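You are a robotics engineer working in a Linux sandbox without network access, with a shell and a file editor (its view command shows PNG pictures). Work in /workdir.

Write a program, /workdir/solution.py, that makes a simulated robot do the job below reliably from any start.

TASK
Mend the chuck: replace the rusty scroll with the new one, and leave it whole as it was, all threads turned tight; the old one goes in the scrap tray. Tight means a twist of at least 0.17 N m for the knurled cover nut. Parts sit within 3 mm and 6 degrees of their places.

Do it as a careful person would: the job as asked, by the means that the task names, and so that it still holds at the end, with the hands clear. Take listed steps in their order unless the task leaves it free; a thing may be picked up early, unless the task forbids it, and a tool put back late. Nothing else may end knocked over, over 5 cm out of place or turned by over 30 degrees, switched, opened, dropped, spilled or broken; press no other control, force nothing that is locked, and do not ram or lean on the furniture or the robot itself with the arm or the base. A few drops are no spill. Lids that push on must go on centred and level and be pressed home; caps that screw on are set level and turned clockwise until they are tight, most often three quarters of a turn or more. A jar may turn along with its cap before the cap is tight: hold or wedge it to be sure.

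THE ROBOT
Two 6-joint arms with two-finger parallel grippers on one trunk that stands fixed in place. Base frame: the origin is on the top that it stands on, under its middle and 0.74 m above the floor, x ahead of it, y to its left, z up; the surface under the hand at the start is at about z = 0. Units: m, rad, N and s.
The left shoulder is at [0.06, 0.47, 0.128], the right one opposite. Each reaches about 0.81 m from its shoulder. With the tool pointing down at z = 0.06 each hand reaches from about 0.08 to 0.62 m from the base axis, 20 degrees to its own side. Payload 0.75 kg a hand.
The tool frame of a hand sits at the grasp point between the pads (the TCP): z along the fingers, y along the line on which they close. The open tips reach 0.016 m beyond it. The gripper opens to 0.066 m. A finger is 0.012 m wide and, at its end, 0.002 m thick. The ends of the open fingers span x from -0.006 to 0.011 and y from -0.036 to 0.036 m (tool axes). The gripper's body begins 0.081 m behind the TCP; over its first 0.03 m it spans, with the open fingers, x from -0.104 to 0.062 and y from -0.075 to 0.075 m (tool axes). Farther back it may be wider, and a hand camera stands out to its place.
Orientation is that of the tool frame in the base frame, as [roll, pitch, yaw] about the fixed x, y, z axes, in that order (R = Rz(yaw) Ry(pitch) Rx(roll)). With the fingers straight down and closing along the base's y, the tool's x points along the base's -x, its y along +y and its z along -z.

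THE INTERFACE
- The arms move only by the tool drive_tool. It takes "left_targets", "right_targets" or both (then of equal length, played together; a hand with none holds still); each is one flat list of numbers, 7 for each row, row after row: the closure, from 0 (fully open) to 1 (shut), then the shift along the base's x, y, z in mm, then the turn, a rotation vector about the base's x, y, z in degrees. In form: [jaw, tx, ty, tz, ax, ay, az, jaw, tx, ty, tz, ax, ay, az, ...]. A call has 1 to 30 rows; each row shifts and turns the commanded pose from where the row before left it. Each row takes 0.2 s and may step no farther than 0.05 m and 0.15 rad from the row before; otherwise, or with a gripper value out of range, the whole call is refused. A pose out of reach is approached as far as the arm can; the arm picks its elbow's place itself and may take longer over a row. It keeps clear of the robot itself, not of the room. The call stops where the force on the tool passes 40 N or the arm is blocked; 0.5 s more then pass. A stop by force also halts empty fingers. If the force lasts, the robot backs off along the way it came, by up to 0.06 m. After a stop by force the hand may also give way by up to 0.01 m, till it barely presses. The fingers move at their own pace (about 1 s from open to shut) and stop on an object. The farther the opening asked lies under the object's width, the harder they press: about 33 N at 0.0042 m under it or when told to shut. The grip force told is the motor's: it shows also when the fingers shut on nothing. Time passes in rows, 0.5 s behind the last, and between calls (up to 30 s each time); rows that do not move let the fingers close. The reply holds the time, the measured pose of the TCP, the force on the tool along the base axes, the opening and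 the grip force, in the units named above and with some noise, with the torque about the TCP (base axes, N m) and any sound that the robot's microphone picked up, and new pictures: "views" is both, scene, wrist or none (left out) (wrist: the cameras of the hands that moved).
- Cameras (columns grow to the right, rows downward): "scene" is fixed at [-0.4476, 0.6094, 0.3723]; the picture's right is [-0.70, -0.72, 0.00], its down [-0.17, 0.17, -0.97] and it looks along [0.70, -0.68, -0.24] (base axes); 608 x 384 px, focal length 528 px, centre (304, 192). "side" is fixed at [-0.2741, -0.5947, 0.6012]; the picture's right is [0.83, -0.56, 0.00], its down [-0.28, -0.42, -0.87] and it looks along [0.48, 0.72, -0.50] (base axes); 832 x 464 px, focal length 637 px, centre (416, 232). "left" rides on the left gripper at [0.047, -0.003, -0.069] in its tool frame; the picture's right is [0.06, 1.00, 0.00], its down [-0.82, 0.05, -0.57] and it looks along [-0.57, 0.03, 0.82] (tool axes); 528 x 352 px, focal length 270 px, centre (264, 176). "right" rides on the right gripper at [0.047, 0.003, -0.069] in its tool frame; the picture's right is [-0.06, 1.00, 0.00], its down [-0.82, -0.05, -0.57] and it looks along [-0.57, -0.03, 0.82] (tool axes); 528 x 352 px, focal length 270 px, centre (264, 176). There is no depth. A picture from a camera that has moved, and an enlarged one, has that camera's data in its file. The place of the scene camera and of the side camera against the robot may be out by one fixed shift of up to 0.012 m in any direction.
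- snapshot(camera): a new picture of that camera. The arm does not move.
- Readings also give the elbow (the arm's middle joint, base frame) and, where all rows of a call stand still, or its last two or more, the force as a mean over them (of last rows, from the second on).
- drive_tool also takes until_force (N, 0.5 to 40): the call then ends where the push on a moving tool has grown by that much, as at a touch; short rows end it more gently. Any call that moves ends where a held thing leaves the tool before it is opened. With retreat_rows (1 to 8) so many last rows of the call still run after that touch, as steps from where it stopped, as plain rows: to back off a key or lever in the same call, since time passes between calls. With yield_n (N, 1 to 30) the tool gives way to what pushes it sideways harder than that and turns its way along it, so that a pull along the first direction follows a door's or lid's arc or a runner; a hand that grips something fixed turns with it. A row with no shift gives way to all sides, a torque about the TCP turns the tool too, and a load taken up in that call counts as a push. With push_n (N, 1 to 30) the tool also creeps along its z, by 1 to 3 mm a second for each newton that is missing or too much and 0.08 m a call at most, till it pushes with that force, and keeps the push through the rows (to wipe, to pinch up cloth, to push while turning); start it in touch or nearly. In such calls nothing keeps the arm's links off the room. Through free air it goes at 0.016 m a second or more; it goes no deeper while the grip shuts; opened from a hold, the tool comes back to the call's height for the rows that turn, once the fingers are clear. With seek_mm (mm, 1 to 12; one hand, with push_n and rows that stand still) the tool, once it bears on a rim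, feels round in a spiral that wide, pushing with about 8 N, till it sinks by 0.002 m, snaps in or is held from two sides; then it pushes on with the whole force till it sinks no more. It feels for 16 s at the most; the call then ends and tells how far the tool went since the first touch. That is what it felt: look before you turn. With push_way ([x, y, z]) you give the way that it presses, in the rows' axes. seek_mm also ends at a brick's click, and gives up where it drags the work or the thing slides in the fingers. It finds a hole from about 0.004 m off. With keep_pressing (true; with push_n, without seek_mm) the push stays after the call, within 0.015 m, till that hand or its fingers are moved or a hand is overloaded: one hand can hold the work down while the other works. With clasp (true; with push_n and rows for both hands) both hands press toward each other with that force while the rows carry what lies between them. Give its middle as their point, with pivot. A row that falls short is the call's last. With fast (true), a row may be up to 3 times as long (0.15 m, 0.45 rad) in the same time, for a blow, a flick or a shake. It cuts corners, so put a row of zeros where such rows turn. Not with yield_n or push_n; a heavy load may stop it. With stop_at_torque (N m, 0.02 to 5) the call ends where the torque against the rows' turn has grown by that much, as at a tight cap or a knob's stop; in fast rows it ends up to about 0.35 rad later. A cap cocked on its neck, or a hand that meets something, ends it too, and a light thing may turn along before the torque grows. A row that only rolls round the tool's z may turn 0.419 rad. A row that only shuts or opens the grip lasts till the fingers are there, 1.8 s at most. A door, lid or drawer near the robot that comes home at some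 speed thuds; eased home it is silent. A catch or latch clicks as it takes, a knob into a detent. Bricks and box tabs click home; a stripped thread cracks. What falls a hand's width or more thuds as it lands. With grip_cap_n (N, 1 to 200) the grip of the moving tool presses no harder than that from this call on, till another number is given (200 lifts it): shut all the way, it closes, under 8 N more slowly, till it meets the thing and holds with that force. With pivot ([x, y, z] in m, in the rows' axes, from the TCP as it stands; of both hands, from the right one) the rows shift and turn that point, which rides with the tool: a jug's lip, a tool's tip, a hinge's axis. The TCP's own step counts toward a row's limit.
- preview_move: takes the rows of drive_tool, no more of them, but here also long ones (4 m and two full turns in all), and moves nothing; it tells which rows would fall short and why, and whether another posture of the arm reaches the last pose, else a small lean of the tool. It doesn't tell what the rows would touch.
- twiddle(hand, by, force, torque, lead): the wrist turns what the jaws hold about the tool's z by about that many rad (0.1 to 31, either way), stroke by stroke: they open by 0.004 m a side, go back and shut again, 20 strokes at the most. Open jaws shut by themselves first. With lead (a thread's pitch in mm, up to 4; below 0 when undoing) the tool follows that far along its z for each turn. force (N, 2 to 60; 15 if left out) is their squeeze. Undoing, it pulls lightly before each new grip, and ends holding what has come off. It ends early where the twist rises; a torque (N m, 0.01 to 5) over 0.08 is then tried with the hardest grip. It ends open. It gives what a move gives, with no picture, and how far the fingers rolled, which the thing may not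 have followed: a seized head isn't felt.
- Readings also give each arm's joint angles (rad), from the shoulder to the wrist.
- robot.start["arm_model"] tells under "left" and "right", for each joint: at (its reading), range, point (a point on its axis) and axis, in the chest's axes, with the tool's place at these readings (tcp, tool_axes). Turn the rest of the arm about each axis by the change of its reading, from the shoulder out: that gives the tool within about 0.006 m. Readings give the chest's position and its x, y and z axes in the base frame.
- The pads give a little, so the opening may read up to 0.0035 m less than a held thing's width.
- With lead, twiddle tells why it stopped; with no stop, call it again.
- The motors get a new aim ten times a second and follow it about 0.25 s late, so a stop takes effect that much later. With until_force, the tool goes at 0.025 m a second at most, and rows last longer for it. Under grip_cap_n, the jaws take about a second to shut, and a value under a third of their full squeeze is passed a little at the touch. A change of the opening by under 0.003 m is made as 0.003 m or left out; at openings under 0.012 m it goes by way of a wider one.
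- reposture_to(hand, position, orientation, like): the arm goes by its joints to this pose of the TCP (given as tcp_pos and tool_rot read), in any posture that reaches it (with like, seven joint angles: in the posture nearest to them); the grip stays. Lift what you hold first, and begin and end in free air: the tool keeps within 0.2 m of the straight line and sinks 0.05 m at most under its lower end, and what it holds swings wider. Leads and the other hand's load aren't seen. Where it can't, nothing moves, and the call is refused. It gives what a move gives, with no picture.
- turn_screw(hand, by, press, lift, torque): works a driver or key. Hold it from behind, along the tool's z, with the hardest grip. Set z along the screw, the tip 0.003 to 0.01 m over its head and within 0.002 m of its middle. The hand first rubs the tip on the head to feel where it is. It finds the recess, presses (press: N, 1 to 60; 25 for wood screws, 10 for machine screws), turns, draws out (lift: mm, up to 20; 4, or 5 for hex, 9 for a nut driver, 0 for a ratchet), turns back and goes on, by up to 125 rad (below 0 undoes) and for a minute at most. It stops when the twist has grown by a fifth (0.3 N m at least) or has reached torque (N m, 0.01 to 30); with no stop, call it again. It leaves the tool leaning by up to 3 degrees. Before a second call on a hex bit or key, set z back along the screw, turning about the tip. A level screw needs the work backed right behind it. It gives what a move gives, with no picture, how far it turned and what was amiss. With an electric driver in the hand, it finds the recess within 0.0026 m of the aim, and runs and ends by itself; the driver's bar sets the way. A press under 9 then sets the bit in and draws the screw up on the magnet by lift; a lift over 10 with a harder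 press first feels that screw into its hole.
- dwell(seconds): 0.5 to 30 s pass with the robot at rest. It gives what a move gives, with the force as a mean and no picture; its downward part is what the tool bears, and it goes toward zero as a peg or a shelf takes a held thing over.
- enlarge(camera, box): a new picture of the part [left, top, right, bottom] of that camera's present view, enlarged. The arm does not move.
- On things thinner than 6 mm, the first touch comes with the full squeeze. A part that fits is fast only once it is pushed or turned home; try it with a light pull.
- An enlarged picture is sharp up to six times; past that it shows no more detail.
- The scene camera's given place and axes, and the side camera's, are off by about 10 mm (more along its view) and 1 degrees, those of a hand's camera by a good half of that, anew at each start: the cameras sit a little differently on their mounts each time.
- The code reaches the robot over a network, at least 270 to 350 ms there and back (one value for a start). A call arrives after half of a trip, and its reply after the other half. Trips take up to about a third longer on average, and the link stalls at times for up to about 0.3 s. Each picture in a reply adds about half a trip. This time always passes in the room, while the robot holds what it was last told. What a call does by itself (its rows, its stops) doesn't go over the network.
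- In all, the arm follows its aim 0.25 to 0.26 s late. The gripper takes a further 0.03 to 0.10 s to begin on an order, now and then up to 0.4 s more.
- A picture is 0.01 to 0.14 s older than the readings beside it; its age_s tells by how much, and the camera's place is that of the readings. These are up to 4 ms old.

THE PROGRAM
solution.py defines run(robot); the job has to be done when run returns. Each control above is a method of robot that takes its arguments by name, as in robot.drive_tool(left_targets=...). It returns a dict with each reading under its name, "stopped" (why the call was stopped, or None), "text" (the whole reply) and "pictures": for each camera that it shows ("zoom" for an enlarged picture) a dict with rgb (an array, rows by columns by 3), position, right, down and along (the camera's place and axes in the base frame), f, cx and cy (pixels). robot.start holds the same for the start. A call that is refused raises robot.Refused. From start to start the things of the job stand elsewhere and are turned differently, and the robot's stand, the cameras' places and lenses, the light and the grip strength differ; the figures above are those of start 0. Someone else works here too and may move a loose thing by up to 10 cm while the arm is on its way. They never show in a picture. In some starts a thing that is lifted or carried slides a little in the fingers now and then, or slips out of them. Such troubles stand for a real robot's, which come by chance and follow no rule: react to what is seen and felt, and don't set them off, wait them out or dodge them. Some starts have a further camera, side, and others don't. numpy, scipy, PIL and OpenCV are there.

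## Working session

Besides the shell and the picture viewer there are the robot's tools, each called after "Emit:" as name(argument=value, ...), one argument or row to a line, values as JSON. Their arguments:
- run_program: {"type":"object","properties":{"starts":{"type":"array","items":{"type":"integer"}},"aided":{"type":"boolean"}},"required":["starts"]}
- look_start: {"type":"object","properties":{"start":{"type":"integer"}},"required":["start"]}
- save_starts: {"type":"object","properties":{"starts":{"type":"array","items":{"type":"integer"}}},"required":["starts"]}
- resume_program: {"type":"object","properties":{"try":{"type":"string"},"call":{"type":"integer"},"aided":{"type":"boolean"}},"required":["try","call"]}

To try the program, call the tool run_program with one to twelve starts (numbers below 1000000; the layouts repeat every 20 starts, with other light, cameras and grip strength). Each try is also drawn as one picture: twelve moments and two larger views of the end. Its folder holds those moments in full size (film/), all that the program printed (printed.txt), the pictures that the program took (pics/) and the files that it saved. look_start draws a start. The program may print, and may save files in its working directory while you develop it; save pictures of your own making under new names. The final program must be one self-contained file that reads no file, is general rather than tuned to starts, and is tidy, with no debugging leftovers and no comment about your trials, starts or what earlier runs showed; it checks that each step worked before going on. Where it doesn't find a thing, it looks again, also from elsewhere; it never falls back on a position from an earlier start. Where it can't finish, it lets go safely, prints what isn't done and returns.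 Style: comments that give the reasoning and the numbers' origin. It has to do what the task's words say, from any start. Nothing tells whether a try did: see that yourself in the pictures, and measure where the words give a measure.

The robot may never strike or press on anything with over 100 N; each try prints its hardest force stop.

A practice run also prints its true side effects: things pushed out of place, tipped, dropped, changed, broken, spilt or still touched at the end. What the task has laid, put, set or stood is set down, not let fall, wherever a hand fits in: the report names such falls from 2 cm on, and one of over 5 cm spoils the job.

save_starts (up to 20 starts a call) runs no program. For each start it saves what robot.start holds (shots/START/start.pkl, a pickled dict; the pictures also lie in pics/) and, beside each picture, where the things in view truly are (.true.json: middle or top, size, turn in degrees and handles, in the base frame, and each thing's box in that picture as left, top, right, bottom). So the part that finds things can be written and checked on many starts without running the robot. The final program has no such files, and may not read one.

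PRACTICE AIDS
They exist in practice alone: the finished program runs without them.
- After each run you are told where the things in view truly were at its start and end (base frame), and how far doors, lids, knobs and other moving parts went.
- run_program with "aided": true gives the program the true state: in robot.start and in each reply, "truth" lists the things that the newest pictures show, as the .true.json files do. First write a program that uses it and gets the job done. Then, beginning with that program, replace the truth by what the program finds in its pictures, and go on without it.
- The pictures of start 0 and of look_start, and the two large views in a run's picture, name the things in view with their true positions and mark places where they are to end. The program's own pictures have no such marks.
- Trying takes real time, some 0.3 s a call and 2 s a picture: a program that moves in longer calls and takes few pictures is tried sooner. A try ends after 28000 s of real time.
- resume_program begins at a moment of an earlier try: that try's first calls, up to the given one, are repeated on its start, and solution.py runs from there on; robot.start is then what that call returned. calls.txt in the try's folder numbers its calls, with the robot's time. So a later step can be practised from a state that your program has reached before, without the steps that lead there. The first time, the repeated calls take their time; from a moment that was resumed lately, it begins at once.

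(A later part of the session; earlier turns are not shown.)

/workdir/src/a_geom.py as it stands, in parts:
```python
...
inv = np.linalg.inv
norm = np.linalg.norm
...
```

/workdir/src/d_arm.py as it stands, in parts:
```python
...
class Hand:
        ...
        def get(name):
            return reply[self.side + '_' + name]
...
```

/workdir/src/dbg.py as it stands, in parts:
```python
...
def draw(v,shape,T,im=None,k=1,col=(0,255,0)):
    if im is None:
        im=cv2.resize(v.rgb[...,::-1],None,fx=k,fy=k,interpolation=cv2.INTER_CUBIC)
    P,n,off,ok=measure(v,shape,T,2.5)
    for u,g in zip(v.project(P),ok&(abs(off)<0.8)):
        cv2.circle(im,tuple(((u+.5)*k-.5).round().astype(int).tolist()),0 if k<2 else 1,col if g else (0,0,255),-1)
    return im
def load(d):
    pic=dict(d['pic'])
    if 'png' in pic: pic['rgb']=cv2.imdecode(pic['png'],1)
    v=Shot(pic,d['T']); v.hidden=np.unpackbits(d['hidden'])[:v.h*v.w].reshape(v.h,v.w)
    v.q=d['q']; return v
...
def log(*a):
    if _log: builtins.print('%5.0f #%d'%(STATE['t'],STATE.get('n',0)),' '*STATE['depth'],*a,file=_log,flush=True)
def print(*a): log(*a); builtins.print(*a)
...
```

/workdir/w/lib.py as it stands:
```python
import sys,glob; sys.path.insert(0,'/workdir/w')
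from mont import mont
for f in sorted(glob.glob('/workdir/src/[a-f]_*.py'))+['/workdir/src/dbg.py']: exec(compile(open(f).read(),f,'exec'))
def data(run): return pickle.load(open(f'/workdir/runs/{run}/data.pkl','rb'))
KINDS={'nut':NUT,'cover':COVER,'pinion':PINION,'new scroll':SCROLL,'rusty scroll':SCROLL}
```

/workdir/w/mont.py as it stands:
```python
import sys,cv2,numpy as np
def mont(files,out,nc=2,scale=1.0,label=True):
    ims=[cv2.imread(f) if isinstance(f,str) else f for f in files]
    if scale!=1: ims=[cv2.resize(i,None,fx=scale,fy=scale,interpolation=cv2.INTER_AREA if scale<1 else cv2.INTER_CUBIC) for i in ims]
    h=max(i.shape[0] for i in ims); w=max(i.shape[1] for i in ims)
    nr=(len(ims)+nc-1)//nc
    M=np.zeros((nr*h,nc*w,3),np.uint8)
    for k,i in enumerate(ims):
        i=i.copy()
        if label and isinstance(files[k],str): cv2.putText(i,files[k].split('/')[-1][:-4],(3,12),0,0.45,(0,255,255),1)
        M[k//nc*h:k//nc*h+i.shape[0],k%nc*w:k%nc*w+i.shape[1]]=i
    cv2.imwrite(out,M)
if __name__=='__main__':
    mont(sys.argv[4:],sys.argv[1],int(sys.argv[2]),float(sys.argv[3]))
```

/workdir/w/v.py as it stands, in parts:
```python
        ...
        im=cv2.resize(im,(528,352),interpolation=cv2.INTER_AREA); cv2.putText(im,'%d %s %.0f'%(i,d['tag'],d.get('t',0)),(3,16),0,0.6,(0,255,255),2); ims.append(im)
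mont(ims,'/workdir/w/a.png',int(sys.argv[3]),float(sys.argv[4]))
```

Emit:
run_program(
  starts=[0,3,12,5,8,9,10,11,13,14,15,17],
  aided=true,
)

```text
start 0: the program ran to its end; ended at 558 s after 296 calls; force stops 0; side effects: none; picture: runs/029_start0/film.png
truly, at the start (base frame, m): new scroll middle [0.262, -0.243, 0.016], turned 164.0 degrees; green back cover middle [0.17, 0.0, 0.1], turned -90.0 degrees; bevel pinion middle [0.226, 0.0, 0.077], turned 89.0 degrees; bevel pinion middle [0.142, 0.049, 0.077], turned -150.0 degrees; bevel pinion middle [0.142, -0.049, 0.077], turned 151.0 degrees; knurled cover nut middle [0.198, -0.048, 0.1], turned -90.0 degrees; knurled cover nut middle [0.198, 0.048, 0.1], turned -90.0 degrees; knurled cover nut middle [0.114, 0.0, 0.1], turned -90.0 degrees; scrap top [0.2, 0.28, 0.004], turned -90.0 degrees; leaflet middle [0.44, -0.061, 0.133], turned -91.0 degrees; scrap tray middle [0.2, 0.28, 0.016], turned -90.0 degrees
truly, at the end (base frame, m): new scroll middle [0.262, -0.243, 0.016], turned 164.0 degrees; green back cover middle [0.17, 0.0, 0.1], turned -90.0 degrees; bevel pinion middle [0.226, 0.0, 0.077], turned 89.0 degrees; bevel pinion middle [0.142, 0.049, 0.077], turned -150.0 degrees; bevel pinion middle [0.142, -0.049, 0.077], turned 151.0 degrees; knurled cover nut middle [0.198, -0.048, 0.1], turned -90.0 degrees; knurled cover nut middle [0.271, -0.126, 0.008], turned 79.0 degrees; knurled cover nut middle [0.114, 0.0, 0.106], turned 23.0 degrees; scrap top [0.2, 0.28, 0.004], turned -90.0 degrees; scrap tray middle [0.2, 0.28, 0.016], turned -90.0 degrees; leaflet middle [0.44, -0.061, 0.133], turned -91.0 degrees; box of nitrile gloves middle [0.53, 0.48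, 0.033], turned -85.0 degrees
The nut slipped out.
GIVEUP in 3 take off nut 2 : the nut is not in sight

start 3: the program ran to its end; ended at 1964 s after 1109 calls; force stops 0; side effects: none; picture: runs/029_start3/film.png
truly, at the start (base frame, m): new scroll middle [0.22, -0.183, 0.016], turned -11.0 degrees; green back cover middle [0.17, 0.0, 0.1], turned -90.0 degrees; bevel pinion middle [0.226, 0.0, 0.077], turned 89.0 degrees; bevel pinion middle [0.142, 0.049, 0.077], turned -150.0 degrees; bevel pinion middle [0.142, -0.049, 0.077], turned 151.0 degrees; knurled cover nut middle [0.198, -0.048, 0.1], turned -90.0 degrees; knurled cover nut middle [0.198, 0.048, 0.1], turned -90.0 degrees; knurled cover nut middle [0.114, 0.0, 0.1], turned -90.0 degrees; scrap top [0.2, 0.28, 0.004], turned -90.0 degrees; leaflet middle [0.428, 0.113, 0.133], turned -96.0 degrees; scrap tray middle [0.2, 0.28, 0.016], turned -90.0 degrees
truly, at the end (base frame, m): new scroll middle [0.17, 0.0, 0.071], turned -11.0 degrees; green back cover middle [0.17, -0.001, 0.1], turned -90.0 degrees; bevel pinion middle [0.225, 0.001, 0.077], turned 90.0 degrees; bevel pinion middle [0.142, 0.05, 0.077], turned -150.0 degrees; bevel pinion middle [0.142, -0.049, 0.077], turned 150.0 degrees; knurled cover nut middle [0.198, -0.048, 0.1], turned 68.0 degrees; knurled cover nut middle [0.198, 0.048, 0.1], turned 61.0 degrees; knurled cover nut middle [0.114, 0.0, 0.1], turned 106.0 degrees; rusty scroll middle [0.206, 0.287, 0.02], turned -89.0 degrees; scrap top [0.2, 0.28, 0.004], turned -90.0 degrees; scrap tray middle [0.2, 0.28, 0.016], turned -90.0 degrees; leaflet middle [0.428, 0.113, 0.133], turned -96.0 degrees; lid middle [0.55, -0.56, 0.153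], turned -90.0 degrees; box of nitrile gloves middle [0.53, 0.48, 0.033], turned -85.0 degrees; penetrating oil can middle [0.55, -0.56, 0.081], turned -90.0 degrees
DONE 1636s real, 53 cpu

start 12: the program ran to its end; ended at 807 s after 429 calls; force stops 0; side effects: sc pinion0 is still touched; picture: runs/029_start12/film.png
truly, at the start (base frame, m): new scroll middle [0.16, -0.34, 0.016], turned 170.0 degrees; green back cover middle [0.12, -0.1, 0.1], turned -90.0 degrees; bevel pinion middle [0.176, -0.1, 0.077], turned 89.0 degrees; bevel pinion middle [0.092, -0.051, 0.077], turned -150.0 degrees; bevel pinion middle [0.092, -0.149, 0.077], turned 151.0 degrees; knurled cover nut middle [0.148, -0.148, 0.1], turned -90.0 degrees; knurled cover nut middle [0.148, -0.052, 0.1], turned -90.0 degrees; knurled cover nut middle [0.064, -0.1, 0.1], turned -90.0 degrees; scrap top [0.15, 0.18, 0.004], turned -90.0 degrees; lid middle [0.5, -0.66, 0.153], turned -90.0 degrees; leaflet middle [0.351, -0.187, 0.133], turned -96.0 degrees; box of nitrile gloves middle [0.48, 0.38, 0.033], turned -85.0 degrees; penetrating oil can middle [0.5, -0.66, 0.081], turned -90.0 degrees
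truly, at the end (base frame, m): new scroll middle [0.16, -0.34, 0.016], turned 170.0 degrees; green back cover middle [0.36, -0.56, 0.012], turned -60.0 degrees; bevel pinion middle [0.177, -0.1, 0.123], turned 92.0 degrees; bevel pinion middle [0.092, -0.051, 0.077], turned -150.0 degrees; bevel pinion middle [0.092, -0.149, 0.077], turned 151.0 degrees; knurled cover nut middle [0.272, -0.502, 0.008], turned 52.0 degrees; knurled cover nut middle [0.154, -0.252, 0.008], turned 83.0 degrees; knurled cover nut middle [0.05, -0.241, 0.008], turned 107.0 degrees; rusty scroll middle [0.12, -0.1, 0.071], turned -90.0 degrees; scrap top [0.15, 0.18, 0.004], turned -90.0 degrees; leaflet middle [0.351, -0.187, 0.133], turned -96.0 degrees; scrap tray middle [0.15, 0.18, 0.016], turned -90.0 degrees; box of nitrile gloves middle [0.48, 0.38, 0.033], turned -85.0 degrees
GIVEUP in 6 take out pinion 1 : there is no room to put the pinion down

start 5: the program ran to its end; ended at 1907 s after 1105 calls; force stops 0; side effects: none; picture: runs/029_start5/film.png
truly, at the start (base frame, m): new scroll middle [0.256, -0.43, 0.016], turned -180.0 degrees; green back cover middle [0.17, -0.1, 0.1], turned -90.0 degrees; bevel pinion middle [0.226, -0.1, 0.077], turned 89.0 degrees; bevel pinion middle [0.142, -0.051, 0.077], turned -150.0 degrees; bevel pinion middle [0.142, -0.149, 0.077], turned 151.0 degrees; knurled cover nut middle [0.198, -0.148, 0.1], turned -90.0 degrees; knurled cover nut middle [0.198, -0.052, 0.1], turned -90.0 degrees; knurled cover nut middle [0.115, -0.1, 0.1], turned -90.0 degrees; scrap top [0.2, 0.18, 0.004], turned -90.0 degrees; box of nitrile gloves middle [0.53, 0.38, 0.033], turned -85.0 degrees; leaflet middle [0.449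, -0.125, 0.133], turned -87.0 degrees; lid middle [0.55, -0.66, 0.153], turned -90.0 degrees; scrap tray middle [0.2, 0.18, 0.016], turned -90.0 degrees
truly, at the end (base frame, m): new scroll middle [0.17, -0.1, 0.071], turned -120.0 degrees; green back cover middle [0.17, -0.101, 0.1], turned -90.0 degrees; bevel pinion middle [0.226, -0.1, 0.077], turned 90.0 degrees; bevel pinion middle [0.143, -0.052, 0.077], turned -149.0 degrees; bevel pinion middle [0.142, -0.149, 0.077], turned 150.0 degrees; knurled cover nut middle [0.198, -0.148, 0.1], turned 42.0 degrees; knurled cover nut middle [0.198, -0.052, 0.1], turned -123.0 degrees; knurled cover nut middle [0.115, -0.1, 0.1], turned 104.0 degrees; rusty scroll middle [0.206, 0.178, 0.02], turned -90.0 degrees; scrap top [0.2, 0.18, 0.004], turned -90.0 degrees; scrap tray middle [0.2, 0.18, 0.016], turned -90.0 degrees; leaflet middle [0.449, -0.125, 0.133], turned -87.0 degrees; box of nitrile gloves middle [0.53, 0.38, 0.033], turned -85.0 degrees; lid middle [0.55, -0.66, 0.153], turned -90.0 degrees
DONE 1609s real, 61 cpu

start 8: the program ran to its end; ended at 1799 s after 1092 calls; force stops 0; side effects: none; picture: runs/029_start8/film.png
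truly, at the start (base frame, m): new scroll middle [0.258, -0.315, 0.016], turned -37.0 degrees; green back cover middle [0.17, -0.05, 0.1], turned -90.0 degrees; bevel pinion middle [0.226, -0.05, 0.077], turned 89.0 degrees; bevel pinion middle [0.142, -0.001, 0.077], turned -150.0 degrees; bevel pinion middle [0.142, -0.099, 0.077], turned 151.0 degrees; knurled cover nut middle [0.198, -0.098, 0.1], turned -90.0 degrees; knurled cover nut middle [0.198, -0.002, 0.1], turned -90.0 degrees; knurled cover nut middle [0.115, -0.05, 0.1], turned -90.0 degrees; scrap top [0.2, 0.23, 0.004], turned -90.0 degrees; leaflet middle [0.46, 0.001, 0.133], turned -82.0 degrees; scrap tray middle [0.2, 0.23, 0.016], turned -90.0 degrees; lid middle [0.55, -0.61, 0.153], turned -90.0 degrees
truly, at the end (base frame, m): new scroll middle [0.17, -0.05, 0.071], turned 6.0 degrees; green back cover middle [0.171, -0.05, 0.1], turned -90.0 degrees; bevel pinion middle [0.226, -0.05, 0.077], turned 89.0 degrees; bevel pinion middle [0.142, -0.001, 0.077], turned -150.0 degrees; bevel pinion middle [0.142, -0.098, 0.077], turned 150.0 degrees; knurled cover nut middle [0.198, -0.098, 0.1], turned -102.0 degrees; knurled cover nut middle [0.198, -0.002, 0.1], turned 169.0 degrees; knurled cover nut middle [0.115, -0.05, 0.1], turned -40.0 degrees; rusty scroll middle [0.204, 0.234, 0.02], turned -90.0 degrees; scrap top [0.2, 0.23, 0.004], turned -90.0 degrees; scrap tray middle [0.2, 0.23, 0.016], turned -90.0 degrees; box of nitrile gloves middle [0.53, 0.43, 0.033], turned -85.0 degrees; lid middle [0.55, -0.61, 0.153], turned -90.0 degrees
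DONE 1536s real, 56 cpu

start 9: the program ran to its end; ended at 1922 s after 1153 calls; force stops 0; side effects: none; picture: runs/029_start9/film.png
truly, at the start (base frame, m): new scroll middle [0.18, -0.218, 0.016], turned -102.0 degrees; green back cover middle [0.17, 0.0, 0.1], turned -90.0 degrees; bevel pinion middle [0.226, 0.0, 0.077], turned 89.0 degrees; bevel pinion middle [0.142, 0.049, 0.077], turned -150.0 degrees; bevel pinion middle [0.142, -0.049, 0.077], turned 151.0 degrees; knurled cover nut middle [0.198, -0.048, 0.1], turned -90.0 degrees; knurled cover nut middle [0.198, 0.048, 0.1], turned -90.0 degrees; knurled cover nut middle [0.114, 0.0, 0.1], turned -90.0 degrees; scrap top [0.2, 0.28, 0.004], turned -90.0 degrees; leaflet middle [0.447, 0.054, 0.133], turned -79.0 degrees; scrap tray middle [0.2, 0.28, 0.016], turned -90.0 degrees; box of nitrile gloves middle [0.53, 0.48, 0.033], turned -85.0 degrees
truly, at the end (base frame, m): new scroll middle [0.17, 0.0, 0.071], turned -62.0 degrees; green back cover middle [0.169, 0.0, 0.1], turned -90.0 degrees; bevel pinion middle [0.226, 0.001, 0.077], turned 90.0 degrees; bevel pinion middle [0.141, 0.049, 0.077], turned -150.0 degrees; bevel pinion middle [0.143, -0.049, 0.077], turned 150.0 degrees; knurled cover nut middle [0.198, -0.048, 0.1], turned -99.0 degrees; knurled cover nut middle [0.198, 0.048, 0.1], turned 10.0 degrees; knurled cover nut middle [0.115, 0.0, 0.1], turned -32.0 degrees; rusty scroll middle [0.204, 0.281, 0.02], turned -90.0 degrees; scrap top [0.2, 0.28, 0.004], turned -90.0 degrees; scrap tray middle [0.2, 0.28, 0.016], turned -90.0 degrees; lid middle [0.55, -0.56, 0.153], turned -90.0 degrees; penetrating oil can middle [0.55, -0.56, 0.081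], turned -90.0 degrees; box of nitrile gloves middle [0.53, 0.48, 0.033], turned -85.0 degrees
DONE 1671s real, 58 cpu

start 10: the program ran to its end; ended at 2030 s after 1173 calls; force stops 0; side effects: none; picture: runs/029_start10/film.png
truly, at the start (base frame, m): new scroll middle [0.214, -0.189, 0.016], turned 118.0 degrees; green back cover middle [0.17, 0.0, 0.1], turned -90.0 degrees; bevel pinion middle [0.226, 0.0, 0.077], turned 89.0 degrees; bevel pinion middle [0.142, 0.049, 0.077], turned -150.0 degrees; bevel pinion middle [0.142, -0.049, 0.077], turned 151.0 degrees; knurled cover nut middle [0.198, -0.048, 0.1], turned -90.0 degrees; knurled cover nut middle [0.198, 0.048, 0.1], turned -90.0 degrees; knurled cover nut middle [0.114, 0.0, 0.1], turned -90.0 degrees; scrap top [0.2, 0.28, 0.004], turned -90.0 degrees; leaflet middle [0.472, 0.085, 0.133], turned -102.0 degrees; scrap tray middle [0.2, 0.28, 0.016], turned -90.0 degrees
truly, at the end (base frame, m): new scroll middle [0.17, 0.0, 0.071], turned 117.0 degrees; green back cover middle [0.17, -0.001, 0.1], turned -90.0 degrees; bevel pinion middle [0.225, 0.001, 0.077], turned 90.0 degrees; bevel pinion middle [0.142, 0.047, 0.077], turned -150.0 degrees; bevel pinion middle [0.142, -0.049, 0.077], turned 150.0 degrees; knurled cover nut middle [0.198, -0.048, 0.1], turned 178.0 degrees; knurled cover nut middle [0.198, 0.048, 0.1], turned -86.0 degrees; knurled cover nut middle [0.114, 0.0, 0.1], turned 27.0 degrees; rusty scroll middle [0.202, 0.28, 0.02], turned -90.0 degrees; scrap top [0.2, 0.28, 0.004], turned -90.0 degrees; scrap tray middle [0.2, 0.28, 0.016], turned -90.0 degrees; lid middle [0.55, -0.56, 0.153], turned -90.0 degrees; box of nitrile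 gloves middle [0.53, 0.48, 0.033], turned -85.0 degrees; penetrating oil can middle [0.55, -0.56, 0.081], turned -90.0 degrees; leaflet middle [0.472, 0.085, 0.133], turned -102.0 degrees
DONE 1798s real, 57 cpu

start 11: the program ran to its end; ended at 2047 s after 1168 calls; force stops 0; side effects: none; picture: runs/029_start11/film.png
truly, at the start (base frame, m): new scroll middle [0.098, -0.245, 0.016], turned -179.0 degrees; green back cover middle [0.17, 0.0, 0.1], turned -90.0 degrees; bevel pinion middle [0.226, 0.0, 0.077], turned 89.0 degrees; bevel pinion middle [0.142, 0.049, 0.077], turned -150.0 degrees; bevel pinion middle [0.142, -0.049, 0.077], turned 151.0 degrees; knurled cover nut middle [0.198, -0.048, 0.1], turned -90.0 degrees; knurled cover nut middle [0.198, 0.048, 0.1], turned -90.0 degrees; knurled cover nut middle [0.114, 0.0, 0.1], turned -90.0 degrees; scrap top [0.2, 0.28, 0.004], turned -90.0 degrees; leaflet middle [0.431, -0.059, 0.133], turned -73.0 degrees; scrap tray middle [0.2, 0.28, 0.016], turned -90.0 degrees
truly, at the end (base frame, m): new scroll middle [0.17, 0.0, 0.071], turned -180.0 degrees; green back cover middle [0.17, 0.0, 0.1], turned -90.0 degrees; bevel pinion middle [0.226, 0.0, 0.077], turned 90.0 degrees; bevel pinion middle [0.142, 0.047, 0.077], turned -150.0 degrees; bevel pinion middle [0.141, -0.049, 0.077], turned -30.0 degrees; knurled cover nut middle [0.198, -0.048, 0.1], turned -103.0 degrees; knurled cover nut middle [0.198, 0.048, 0.1], turned -89.0 degrees; knurled cover nut middle [0.114, 0.0, 0.1], turned 124.0 degrees; rusty scroll middle [0.203, 0.284, 0.02], turned -90.0 degrees; scrap top [0.2, 0.28, 0.004], turned -90.0 degrees; scrap tray middle [0.2, 0.28, 0.016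], turned -90.0 degrees; lid middle [0.55, -0.56, 0.153], turned -90.0 degrees; box of nitrile gloves middle [0.53, 0.48, 0.033], turned -85.0 degrees; penetrating oil can middle [0.55, -0.56, 0.081], turned -90.0 degrees; leaflet middle [0.431, -0.059, 0.133], turned -73.0 degrees
DONE 1823s real, 62 cpu

start 13: the program ran to its end; ended at 1863 s after 1103 calls; force stops 0; side effects: none; picture: runs/029_start13/film.png
truly, at the start (base frame, m): new scroll middle [0.116, -0.3, 0.016], turned 123.0 degrees; green back cover middle [0.17, 0.0, 0.1], turned -90.0 degrees; bevel pinion middle [0.226, 0.0, 0.077], turned 89.0 degrees; bevel pinion middle [0.142, 0.049, 0.077], turned -150.0 degrees; bevel pinion middle [0.142, -0.049, 0.077], turned 151.0 degrees; knurled cover nut middle [0.198, -0.048, 0.1], turned -90.0 degrees; knurled cover nut middle [0.198, 0.048, 0.1], turned -90.0 degrees; knurled cover nut middle [0.114, 0.0, 0.1], turned -90.0 degrees; scrap top [0.2, 0.28, 0.004], turned -90.0 degrees; leaflet middle [0.473, -0.019, 0.133], turned -98.0 degrees; scrap tray middle [0.2, 0.28, 0.016], turned -90.0 degrees
truly, at the end (base frame, m): new scroll middle [0.17, 0.0, 0.071], turned 43.0 degrees; green back cover middle [0.169, 0.0, 0.1], turned -90.0 degrees; bevel pinion middle [0.226, -0.001, 0.077], turned 90.0 degrees; bevel pinion middle [0.142, 0.049, 0.077], turned 30.0 degrees; bevel pinion middle [0.142, -0.048, 0.077], turned 150.0 degrees; knurled cover nut middle [0.198, -0.048, 0.1], turned -124.0 degrees; knurled cover nut middle [0.198, 0.048, 0.1], turned -75.0 degrees; knurled cover nut middle [0.114, 0.0, 0.1], turned 89.0 degrees; rusty scroll middle [0.208, 0.282, 0.02], turned -90.0 degrees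; scrap top [0.2, 0.28, 0.004], turned -90.0 degrees; scrap tray middle [0.2, 0.28, 0.016], turned -90.0 degrees; lid middle [0.55, -0.56, 0.153], turned -90.0 degrees; box of nitrile gloves middle [0.53, 0.48, 0.033], turned -85.0 degrees; penetrating oil can middle [0.55, -0.56, 0.081], turned -90.0 degrees
DONE 1691s real, 62 cpu

start 14: the program ran to its end; ended at 1929 s after 1130 calls; force stops 0; side effects: none; picture: runs/029_start14/film.png
truly, at the start (base frame, m): new scroll middle [0.091, -0.283, 0.016], turned -45.0 degrees; green back cover middle [0.17, 0.0, 0.1], turned -90.0 degrees; bevel pinion middle [0.226, 0.0, 0.077], turned 89.0 degrees; bevel pinion middle [0.142, 0.049, 0.077], turned -150.0 degrees; bevel pinion middle [0.142, -0.049, 0.077], turned 151.0 degrees; knurled cover nut middle [0.198, -0.048, 0.1], turned -90.0 degrees; knurled cover nut middle [0.198, 0.048, 0.1], turned -90.0 degrees; knurled cover nut middle [0.114, 0.0, 0.1], turned -90.0 degrees; scrap top [0.2, 0.28, 0.004], turned -90.0 degrees; leaflet middle [0.418, -0.1, 0.133], turned -82.0 degrees; scrap tray middle [0.2, 0.28, 0.016], turned -90.0 degrees
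truly, at the end (base frame, m): new scroll middle [0.17, 0.0, 0.071], turned 56.0 degrees; green back cover middle [0.17, 0.001, 0.1], turned -90.0 degrees; bevel pinion middle [0.225, -0.001, 0.077], turned 90.0 degrees; bevel pinion middle [0.143, 0.047, 0.077], turned -150.0 degrees; bevel pinion middle [0.142, -0.049, 0.077], turned 150.0 degrees; knurled cover nut middle [0.198, -0.048, 0.1], turned -132.0 degrees; knurled cover nut middle [0.198, 0.048, 0.1], turned 93.0 degrees; knurled cover nut middle [0.114, 0.0, 0.1], turned 121.0 degrees; rusty scroll middle [0.203, 0.288, 0.02], turned -90.0 degrees; scrap top [0.2, 0.28, 0.004], turned -90.0 degrees; scrap tray middle [0.2, 0.28, 0.016], turned -90.0 degrees; box of nitrile gloves middle [0.53, 0.48, 0.033], turned -85.0 degrees; lid middle [0.55, -0.56, 0.153], turned -90.0 degrees; leaflet middle [0.418, -0.1, 0.133], turned -82.0 degrees; penetrating oil can middle [0.55, -0.56, 0.081], turned -90.0 degrees
The pinion slipped out.
DONE 1646s real, 62 cpu

start 15: the program ran to its end; ended at 2016 s after 1114 calls; force stops 0; side effects: none; picture: runs/029_start15/film.png
truly, at the start (base frame, m): new scroll middle [0.244, -0.27, 0.016], turned 144.0 degrees; green back cover middle [0.17, -0.1, 0.1], turned -90.0 degrees; bevel pinion middle [0.226, -0.1, 0.077], turned 89.0 degrees; bevel pinion middle [0.142, -0.051, 0.077], turned -150.0 degrees; bevel pinion middle [0.142, -0.149, 0.077], turned 151.0 degrees; knurled cover nut middle [0.198, -0.148, 0.1], turned -90.0 degrees; knurled cover nut middle [0.198, -0.052, 0.1], turned -90.0 degrees; knurled cover nut middle [0.114, -0.1, 0.1], turned -90.0 degrees; scrap top [0.2, 0.18, 0.004], turned -90.0 degrees;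 box of nitrile gloves middle [0.53, 0.38, 0.033], turned -85.0 degrees; lid middle [0.55, -0.66, 0.153], turned -90.0 degrees; leaflet middle [0.434, -0.15, 0.133], turned -89.0 degrees; penetrating oil can middle [0.55, -0.66, 0.081], turned -90.0 degrees; scrap tray middle [0.2, 0.18, 0.016], turned -90.0 degrees
truly, at the end (base frame, m): new scroll middle [0.17, -0.1, 0.071], turned 146.0 degrees; green back cover middle [0.17, -0.101, 0.1], turned -90.0 degrees; bevel pinion middle [0.227, -0.101, 0.077], turned 89.0 degrees; bevel pinion middle [0.143, -0.051, 0.077], turned -151.0 degrees; bevel pinion middle [0.142, -0.149, 0.077], turned 150.0 degrees; knurled cover nut middle [0.198, -0.148, 0.1], turned -102.0 degrees; knurled cover nut middle [0.198, -0.052, 0.1], turned -64.0 degrees; knurled cover nut middle [0.114, -0.1, 0.1], turned 167.0 degrees; rusty scroll middle [0.204, 0.181, 0.02], turned -90.0 degrees; scrap top [0.2, 0.18, 0.004], turned -90.0 degrees; leaflet middle [0.434, -0.15, 0.133], turned -89.0 degrees; scrap tray middle [0.2, 0.18, 0.016], turned -90.0 degrees; box of nitrile gloves middle [0.53, 0.38, 0.033], turned -85.0 degrees; lid middle [0.55, -0.66, 0.153], turned -90.0 degrees
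DONE 1814s real, 69 cpu

start 17: the program ran to its end; ended at 2006 s after 1132 calls; force stops 0; side effects: none; picture: runs/029_start17/film.png
truly, at the start (base frame, m): new scroll middle [0.094, -0.259, 0.016], turned 82.0 degrees; green back cover middle [0.17, -0.1, 0.1], turned -90.0 degrees; bevel pinion middle [0.226, -0.1, 0.077], turned 89.0 degrees; bevel pinion middle [0.142, -0.051, 0.077], turned -150.0 degrees; bevel pinion middle [0.142, -0.149, 0.077], turned 151.0 degrees; knurled cover nut middle [0.198, -0.148, 0.1], turned -90.0 degrees; knurled cover nut middle [0.198, -0.052, 0.1], turned -90.0 degrees; knurled cover nut middle [0.114, -0.1, 0.1], turned -90.0 degrees; scrap top [0.2, 0.18, 0.004], turned -90.0 degrees; box of nitrile gloves middle [0.53, 0.38, 0.033], turned -85.0 degrees; leaflet middle [0.447, -0.114, 0.133], turned -93.0 degrees; scrap tray middle [0.2, 0.18, 0.016], turned -90.0 degrees
truly, at the end (base frame, m): new scroll middle [0.17, -0.1, 0.071], turned 142.0 degrees; green back cover middle [0.17, -0.1, 0.1], turned -90.0 degrees; bevel pinion middle [0.226, -0.1, 0.077], turned 89.0 degrees; bevel pinion middle [0.144, -0.054, 0.077], turned -150.0 degrees; bevel pinion middle [0.142, -0.149, 0.077], turned 149.0 degrees; knurled cover nut middle [0.198, -0.148, 0.1], turned 66.0 degrees; knurled cover nut middle [0.198, -0.052, 0.1], turned -101.0 degrees; knurled cover nut middle [0.114, -0.1, 0.1], turned -1.0 degrees; rusty scroll middle [0.208, 0.181, 0.02], turned -90.0 degrees; scrap top [0.2, 0.18, 0.004], turned -90.0 degrees; scrap tray middle [0.2, 0.18, 0.016], turned -90.0 degrees; leaflet middle [0.447, -0.114, 0.133], turned -93.0 degrees; box of nitrile gloves middle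 [0.53, 0.38, 0.033], turned -85.0 degrees; lid middle [0.55, -0.66, 0.153], turned -90.0 degrees
DONE 1698s real, 61 cpu
```

```bash
cd /workdir && cat > w/sum.sh <<'E'
#!/bin/bash
# usage: sum.sh 029
for d in /workdir/runs/$1_*; do echo "--- $(basename $d)"; grep -E 'FAIL|STOP stop|STUCK|HEARD|slipped|GIVEUP|CRASH|DONE|The ' $d/log.txt | grep -v 'sight_chuck FAIL' | cut -c1-${2:-150}; done
E
chmod +x w/sum.sh; w/sum.sh 029 170
```

```text
--- 029_start0
  231 #113   descend FAIL e[ 0.9  1.7  3.7  0.8 -0.2  0. ] F[0.5 0.8 2.4]
  489 #266  The nut slipped out.
  499 #271  inspect nut FAIL pic22 s0.39/104 [107.3 4.2 92.0 y3 t0.0] true [114   0 106] y23 t0 d
  557 #296  GIVEUP in 3 take off nut 2 : the nut is not in sight
--- 029_start10
  192 #87   descend FAIL e[-0.2  0.8  5.1  0.3 -0.2 -0.2] F[ -2.9 -12.7  -2.1]
 1119 #632  enter FAIL
 1205 #690  enter FAIL
 2030 #1173  DONE 1798s real, 57 cpu
--- 029_start11
 1125 #623   descend FAIL e[-3.2  0.7 -2.3 -0.2  0.2 -0. ] F[-2.6 -2.  -3.3]
 1127 #624  enter FAIL
 1215 #682  enter FAIL
 1227 #693   descend FAIL e[-1.3  0.3  3.8  0.1  0.1  0. ] F[ -1.2 -12.7  -3.1]
 1228 #694  enter FAIL
 1255 #713  enter FAIL
 2046 #1168  DONE 1823s real, 62 cpu
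--- 029_start12
  807 #429  GIVEUP in 6 take out pinion 1 : there is no room to put the pinion down
--- 029_start13
 1863 #1103  DONE 1691s real, 62 cpu
--- 029_start14
  776 #414  descend FAIL e[-1.1  0.3 -4.1 -0.4  0.1  0.2] F[-0.6 -0.8 -4.3]
  776 #414  The pinion slipped out.
 1153 #651  enter FAIL
 1928 #1130  DONE 1646s real, 62 cpu
--- 029_start15
   87 #35  inspect new scroll FAIL pic10 s0.28/165 [237.9 -265.3 0.0 y0 t0.0] true [ 248 -330   16] y146 t0 d
   92 #38  inspect new scroll FAIL pic11 s0.29/160 [235.9 -265.6 0.0 y0 t0.0] true [ 248 -330   16] y146 t0 d
   96 #41  inspect new scroll FAIL pic12 s0.27/161 [235.9 -264.0 0.0 y-0 t0.0] true [ 248 -330   16] y146 t0 d
  101 #44  inspect new scroll FAIL pic13 s0.29/166 [236.3 -264.8 0.0 y0 t0.0] true [ 248 -330   16] y146 t0 d
 1107 #606  inspect pinion FAIL pic59 s0.37/90 [144.1 -262.8 9.0 y-178 t3.0] true [ 153 -277    9] y94 t93 d
 2016 #1114  DONE 1814s real, 69 cpu
--- 029_start17
 1087 #601  enter FAIL
 1252 #701  inspect pinion FAIL pic66 s0.36/92 [419.1 -447.7 9.0 y-0 t3.0] true [ 413 -456    9] y84 t93 d
 2006 #1132  DONE 1698s real, 61 cpu
--- 029_start3
 1283 #727  inspect nut FAIL pic75 s0.07/104 [135.6 -151.4 0.0 y-59 t0.0] true [ 191 -110    8] y-38 t0 d
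 1964 #1109  DONE 1636s real, 53 cpu
--- 029_start5
 1032 #590  inspect pinion FAIL pic53 s0.36/92 [170.3 -269.1 9.0 y179 t3.0] true [ 172 -277    9] y95 t93 d
 1907 #1105  DONE 1609s real, 61 cpu
--- 029_start8
 1799 #1092  DONE 1536s real, 56 cpu
--- 029_start9
 1182 #712  enter FAIL
 1311 #792  enter FAIL
 1922 #1153  DONE 1671s real, 58 cpu
```

```bash
cd /workdir && for s in 17 10 11; do echo "--- $s"; sed -n '/== 12 /,/== 13 /p' runs/029_start$s/log.txt | cut -c1-150; grep ' errors' runs/029_start$s/log.txt | head -1; done; grep -h tighten runs/029_*/log.txt | cut -c13-140
```

```text
--- 17
 1176 #661  == 12 fit pinion 2 cp call 661
 1191 #665  inspect pinion ok pic61 s0.96/92 [273.2 -471.7 9.1 y-91 t3.0] true [ 269 -471    9] y-158 t93 d[0.5 0.  0.1]
 1205 #677   measure_held pic62 s0.88/48 rel [-15.7   0.2   7.4] -2.9 [271.9 -470.9 33.7 y-90 t0.2] true [ 267 -471   31] y-162 t93
 1216 #680   measure_held pic63 s0.87/46 rel [-15.5   0.3   7. ] -3.2 [149.3 -48.4 124.6 y-60 t0.7] true [140 -54 124] y-132 t93
 1235 #693   touch e[ 0.7 -1.3  7. ] Fz 0.4
 1235 #694   measure_held pic64 s0.67/49 rel [-15.7   0.1   7.3] -2.6 [152.2 -48.5 77.8 y-61 t1.0] true [143 -54  78] y-130 t94
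 1235 #694  enter ok
 1239 #697  == 13 fit pinion 3 cp call 697
   83 #34  errors [-1.4  0.9 -0.8  1.3 -0.1 -1.2] [-3.7  5.  -1.   0.   0.1 -0.1] [0.3 2.4 1.8] [178.8 -95.3 -0.0 y-1 t0.0]
--- 10
 1145 #652  == 12 fit pinion 2 cp call 652
 1156 #656  inspect pinion ok pic61 s0.94/90 [186.4 -294.2 9.6 y-60 t2.9] true [ 183 -287    9] y-142 t93 d[3.1 1.3 0.6]
 1171 #669   measure_held pic62 s0.88/58 rel [-15.    0.    8.8] -1.9 [185.3 -292.4 33.9 y-60 t1.0] true [ 182 -286   32] y-142 t93
 1180 #672   measure_held pic63 s0.79/58 rel [-15.   -0.    8.6] -2.2 [153.6 39.9 125.7 y-61 t0.5] true [142  45 124] y-145 t92
 1202 #688   touch e[ 0.4  0.4 10. ] Fz -0.4
 1202 #689   measure_held pic64 s0.75/59 rel [-16.1  -0.    8.9] -3.5 [155.3 41.2 80.6 y-61 t2.0] true [143  47  80] y-146 t92
 1205 #690  enter FAIL
 1206 #692   measure_held pic65 s0.77/57 rel [-14.9  -0.    8.4] -2.6 [157.2 43.9 133.4 y-62 t0.4] true [145  49 132] y-143 t93
 1225 #705   touch e[-0.3 -0.3  8.1] Fz -2.0
 1225 #706   measure_held pic66 s0.64/58 rel [-16.3  -0.2   9.3] -2.9 [154.7 40.2 78.2 y-61 t0.7] true [142  47  78] y-144 t92
 1225 #706  enter ok
 1230 #709  == 13 fit pinion 3 cp call 709
   83 #34  errors [-0.9  0.5 -0.5 -1.4 -2.  -1.2] [-6.1 -4.5  0.9 -0.5  0.6  0. ] [-9.6 -3.1  1.2] [181.2 -6.9 -0.0 y-1 t0.0]
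--- 11
 1149 #641  == 12 fit pinion 2 cp call 641
 1162 #645  inspect pinion ok pic60 s0.93/90 [349.8 -285.2 9.1 y-54 t3.2] true [ 348 -292    9] y-141 t93 d[5.8 2.2 0.1]
 1176 #658   measure_held pic61 s0.91/57 rel [-15.3  -0.1   8.4] -2.2 [348.1 -284.5 34.2 y-55 t0.7] true [ 347 -292   32] y-141 t93
 1187 #661   measure_held pic62 s0.84/56 rel [-15.2  -0.1   8.1] -2.4 [145.8 56.5 128.6 y-60 t0.3] true [144  47 128] y-148 t92
 1212 #680   touch e[-0.6 -0.4 23.9] Fz 2.2
 1212 #681   measure_held pic63 s0.79/56 rel [-17.5  -0.    9.6] -2.5 [144.5 54.7 93.4 y-61 t0.2] true [141  47  94] y-148 t92
 1215 #682  enter FAIL
 1216 #684   measure_held pic64 s0.88/58 rel [-15.7   0.    9.2] -1.0 [142.3 59.6 136.6 y-60 t1.0] true [140  51 137] y-148 t92
 1227 #693   descend FAIL e[-1.3  0.3  3.8  0.1  0.1  0. ] F[ -1.2 -12.7  -3.1]
 1228 #694  enter FAIL
 1230 #696   measure_held pic65 s0.86/57 rel [-15.4  -0.1   8.6] -1.8 [144.4 56.8 129.2 y-60 t0.7] true [142  48 129] y-149 t91
 1252 #711   touch e[ 0.6 -1.4  6. ] Fz 0.0
 1252 #712   measure_held pic66 s0.71/56 rel [-17.2  -0.2   9.1] -3.0 [145.4 54.0 76.6 y-60 t1.0] true [143  47  77] y-148 t92
 1255 #713  enter FAIL
 1256 #715   measure_held pic67 s0.88/56 rel [-15.4  -0.    8.7] -2.0 [144.0 60.7 137.5 y-61 t0.5] true [142  51 137] y-148 t92
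 1270 #723   touch e[-0.  -0.3  6.1] Fz -3.4
 1270 #724   measure_held pic68 s0.59/59 rel [-17.4  -0.1   9.6] -2.5 [144.9 54.9 76.3 y-60 t0.4] true [142  47  78] y-148 t92
 1270 #724  enter ok
 1274 #727  == 13 fit pinion 3 cp call 727
   89 #34  errors [-1.6  0.  -1.1  4.4  1.5 -0.8] [-3.1 -3.1  1.1  0.5  0.3  0.1] [-0.5  5.   0. ] [171.3 8.8 -0.0 y-0 t0.0]
tighten drag 0.11 Tz [0.26, 0.25, 0.35, 0.38, 0.45, 0.46, 0.43, 0.39, 0.12] true [198  48 100] y-86 t0
 tighten drag 0.10 Tz [0.42, 0.41, 0.33, 0.32, 0.29, 0.19, 0.27, 0.35, 0.38] true [114   0 100] y27 t0
 tighten drag 0.11 Tz [0.32, 0.35, 0.33, 0.4, 0.4, 0.47, 0.46, 0.46, 0.45] true [198 -48 100] y178 t0
tighten drag 0.08 Tz [0.4, 0.38, 0.33, 0.33, 0.33, 0.35, 0.44, 0.46, 0.43] true [198  48 100] y-89 t0
 tighten drag 0.12 Tz [0.35, 0.38, 0.26, 0.29, 0.22, 0.32, 0.36, 0.39, 0.33] true [114   0 100] y124 t0
 tighten drag 0.12 Tz [0.29, 0.34, 0.39, 0.44, 0.41, 0.37, 0.35, 0.32, 0.27] true [198 -48 100] y-103 t0
tighten drag 0.12 Tz [0.36, 0.35, 0.33, 0.3, 0.27, 0.28, 0.41, 0.37, 0.45] true [198  48 100] y-75 t0
tighten drag 0.12 Tz [0.48, 0.37, 0.38, 0.36, 0.3, 0.34, 0.37, 0.41, 0.45] true [114   0 100] y89 t0
 tighten drag 0.11 Tz [0.53, 0.47, 0.44, 0.33, 0.38, 0.41, 0.42, 0.16, 0.3] true [198 -48 100] y-124 t0
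tighten drag 0.09 Tz [0.19, 0.27, 0.3, 0.37, 0.42, 0.46, 0.43, 0.19, 0.24] true [198  48 100] y93 t0
 tighten drag 0.10 Tz [0.15, 0.25, 0.26, 0.3, 0.34, 0.41, 0.44, 0.33, 0.36] true [114   0 100] y121 t0
 tighten drag 0.09 Tz [0.28, 0.37, 0.41, 0.45, 0.51, 0.48, 0.47, 0.3, 0.3] true [198 -48 100] y-132 t0
tighten drag 0.12 Tz [0.18, 0.27, 0.27, 0.4, 0.38, 0.38, 0.32, 0.29, 0.31] true [198 -52 100] y-64 t0
tighten drag 0.10 Tz [0.33, 0.27, 0.28, 0.22, 0.2, 0.41, 0.41, 0.36, 0.37] true [ 114 -100  100] y167 t0
 tighten drag 0.11 Tz [0.39, 0.37, 0.33, 0.27, 0.19, 0.33, 0.39, 0.48, 0.48] true [ 198 -148  100] y-102 t0
tighten drag 0.10 Tz [0.32, 0.39, 0.46, 0.44, 0.37, 0.37, 0.3, 0.32, 0.35] true [198 -52 100] y-101 t0
 tighten drag 0.11 Tz [0.31, 0.37, 0.42, 0.42, 0.37, 0.32, 0.35, 0.27, 0.35] true [ 114 -100  100] y-1 t0
 tighten drag 0.12 Tz [0.32, 0.3, 0.42, 0.4, 0.4, 0.48, 0.39, 0.35, 0.34] true [ 198 -148  100] y66 t0
tighten drag 0.10 Tz [0.4, 0.43, 0.36, 0.37, 0.35, 0.25, 0.2, 0.31, 0.35] true [198  48 100] y61 t0
tighten drag 0.11 Tz [0.33, 0.32, 0.42, 0.49, 0.37, 0.45, 0.3, 0.32, 0.35] true [114   0 100] y106 t0
 tighten drag 0.08 Tz [0.22, 0.27, 0.28, 0.36, 0.35, 0.44, 0.38, 0.38, 0.31] true [198 -48 100] y68 t0
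tighten drag 0.10 Tz [0.35, 0.5, 0.45, 0.47, 0.39, 0.28, 0.34, 0.35, 0.39] true [198 -52 100] y-123 t0
tighten drag 0.14 Tz [0.37, 0.35, 0.45, 0.49, 0.51, 0.53, 0.53, 0.5, 0.34] true [ 115 -100  100] y104 t0
 tighten drag 0.10 Tz [0.26, 0.34, 0.41, 0.38, 0.44, 0.45, 0.44, 0.53, 0.32] true [ 198 -148  100] y42 t0
tighten drag 0.08 Tz [0.29, 0.31, 0.37, 0.34, 0.34, 0.31, 0.3, 0.3, 0.24] true [198  -2 100] y169 t0
tighten drag 0.09 Tz [0.24, 0.29, 0.26, 0.24, 0.33, 0.39, 0.34, 0.34, 0.37] true [115 -50 100] y-40 t0
 tighten drag 0.10 Tz [0.34, 0.37, 0.44, 0.38, 0.37, 0.28, 0.34, 0.18, 0.4] true [198 -98 100] y-102 t0
tighten drag 0.08 Tz [0.3, 0.36, 0.39, 0.36, 0.44, 0.37, 0.35, 0.25, 0.3] true [198  48 100] y10 t0
 tighten drag 0.12 Tz [0.26, 0.27, 0.28, 0.32, 0.4, 0.45, 0.47, 0.43, 0.44] true [114   0 100] y-32 t0
 tighten drag 0.11 Tz [0.35, 0.4, 0.37, 0.36, 0.35, 0.3, 0.27, 0.27, 0.37] true [198 -48 100] y-99 t0
```

```bash
cd /workdir && python3 - <<'E'
exec(open('/workdir/w/lib.py').read())
for run in ('029_start17','029_start11'):
    D,kw=data(run)
    for i,d in enumerate(D):
        if d.get('part')=='pinion' and d['tag']=='measure_held':
            T=d['fit']; tr=[t for t in d['truth'] if 'pinion' in t['name']]; t=min(tr,key=lambda t:norm(np.array(t['centre'])-T[:3,3]))
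            print(i,'tool pitch(head up) %.1f'%np.degrees(np.arcsin(-d['tool'][2,0])),'fit %.1f'%np.degrees(np.arcsin(T[2,0])),'true',t['tilt']-90,'rel',(inv(d['tool'])@T)[:3,3].round(4)*1000,'z %.0f'%(T[2,3]*1000))
E
```

```text
31 tool pitch(head up) -0.0 fit 0.3 true 0 rel [-15.3  -0.   10.4] z 120
32 tool pitch(head up) 2.4 fit 1.9 true 2 rel [-15.5  -0.4  11.1] z 39
34 tool pitch(head up) 0.2 fit 1.6 true 0 rel [-14.7  -0.5  13.5] z 118
35 tool pitch(head up) 1.0 fit 2.5 true 1 rel [-14.6  -0.6  13.4] z 41
37 tool pitch(head up) -0.1 fit 0.3 true 0 rel [-16.3  -0.3  10.8] z 119
38 tool pitch(head up) 3.2 fit 2.2 true 3 rel [-15.9  -0.3   9.8] z 38
57 tool pitch(head up) 3.1 fit 2.4 true 3 rel [-15.   -0.3   9. ] z 31
58 tool pitch(head up) 0.7 fit -0.3 true 0 rel [-14.8  -0.2   8.6] z 126
59 tool pitch(head up) 0.9 fit 0.5 true 1 rel [-16.3  -0.1   9.3] z 75
62 tool pitch(head up) 2.8 fit -0.1 true 3 rel [-15.7   0.2   7.4] z 34
63 tool pitch(head up) 3.2 fit -0.0 true 3 rel [-15.5   0.3   7. ] z 125
64 tool pitch(head up) 3.5 fit 0.9 true 4 rel [-15.7   0.1   7.3] z 78
69 tool pitch(head up) 2.7 fit 2.5 true 3 rel [-15.9  -0.3   9.2] z 30
70 tool pitch(head up) -0.2 fit -0.1 true 0 rel [-16.1  -0.4   9.8] z 128
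71 tool pitch(head up) -0.0 fit -1.8 true 0 rel [-17.   -0.3   9.4] z 77
31 tool pitch(head up) -0.0 fit 0.5 true 0 rel [-14.7  -0.1  10. ] z 121
32 tool pitch(head up) 2.0 fit 1.1 true 2 rel [-14.1  -0.1   8.5] z 47
34 tool pitch(head up) 0.0 fit 0.9 true 0 rel [-15.4  -0.   12.4] z 119
35 tool pitch(head up) 1.1 fit 0.5 true 1 rel [-15.2  -0.   11.9] z 48
37 tool pitch(head up) -0.0 fit 0.8 true 0 rel [-16.   -0.4  11. ] z 120
38 tool pitch(head up) 3.2 fit 4.5 true 3 rel [-16.3  -0.5  11.9] z 40
55 tool pitch(head up) 3.2 fit 2.5 true 3 rel [-14.5  -0.5   9.2] z 31
56 tool pitch(head up) 1.0 fit -0.8 true 1 rel [-14.2  -0.5   8.5] z 125
57 tool pitch(head up) 1.8 fit 0.1 true 1 rel [-14.2  -0.3   8.6] z 125
58 tool pitch(head up) 1.2 fit -0.2 true 1 rel [-16.2  -0.2   9.8] z 78
61 tool pitch(head up) 2.9 fit 0.7 true 3 rel [-15.3  -0.1   8.4] z 34
62 tool pitch(head up) 2.1 fit -0.3 true 2 rel [-15.2  -0.1   8.1] z 129
63 tool pitch(head up) 2.3 fit -0.2 true 2 rel [-17.5  -0.    9.6] z 93
64 tool pitch(head up) 1.9 fit 0.9 true 2 rel [-15.7   0.    9.2] z 137
65 tool pitch(head up) 1.1 fit -0.7 true 1 rel [-15.4  -0.1   8.6] z 129
66 tool pitch(head up) 2.0 fit -1.0 true 2 rel [-17.2  -0.2   9.1] z 77
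67 tool pitch(head up) 2.1 fit 0.0 true 2 rel [-15.4  -0.    8.7] z 138
68 tool pitch(head up) 2.2 fit -0.3 true 2 rel [-17.4  -0.1   9.6] z 76
71 tool pitch(head up) 3.2 fit 1.8 true 3 rel [-14.2  -0.    8.8] z 34
72 tool pitch(head up) 1.0 fit -1.7 true 1 rel [-13.7  -0.1   7.9] z 126
73 tool pitch(head up) 2.8 fit -0.6 true 3 rel [-15.1   0.1   8.8] z 78
```

```bash
cd /workdir && python3 - <<'E'
exec(open('/workdir/w/lib.py').read())
ims=[]
for run,idx in (('029_start17',(62,63,64,65,66,67)),('029_start11',(62,63,68)),):
    D,kw=data(run)
    for i in idx:
        d=D[i]; v=load(d); v.T=d['T'] if d['tag']!='measure_held' else d['tool']@d['mount']
        im=draw(v,KINDS[d['part']].outline,d['fit']) if 'fit' in d else np.ascontiguousarray(v.rgb[...,::-1])
        im=cv2.resize(im,(528,352),interpolation=cv2.INTER_AREA); im=cv2.convertScaleAbs(im,alpha=1.6); cv2.putText(im,'%d %s'%(i,d['tag']),(3,16),0,0.6,(0,255,255),2); ims.append(im)
mont(ims,'/workdir/w/a.png',3,1.0)
E
```

```text
(no output)
```

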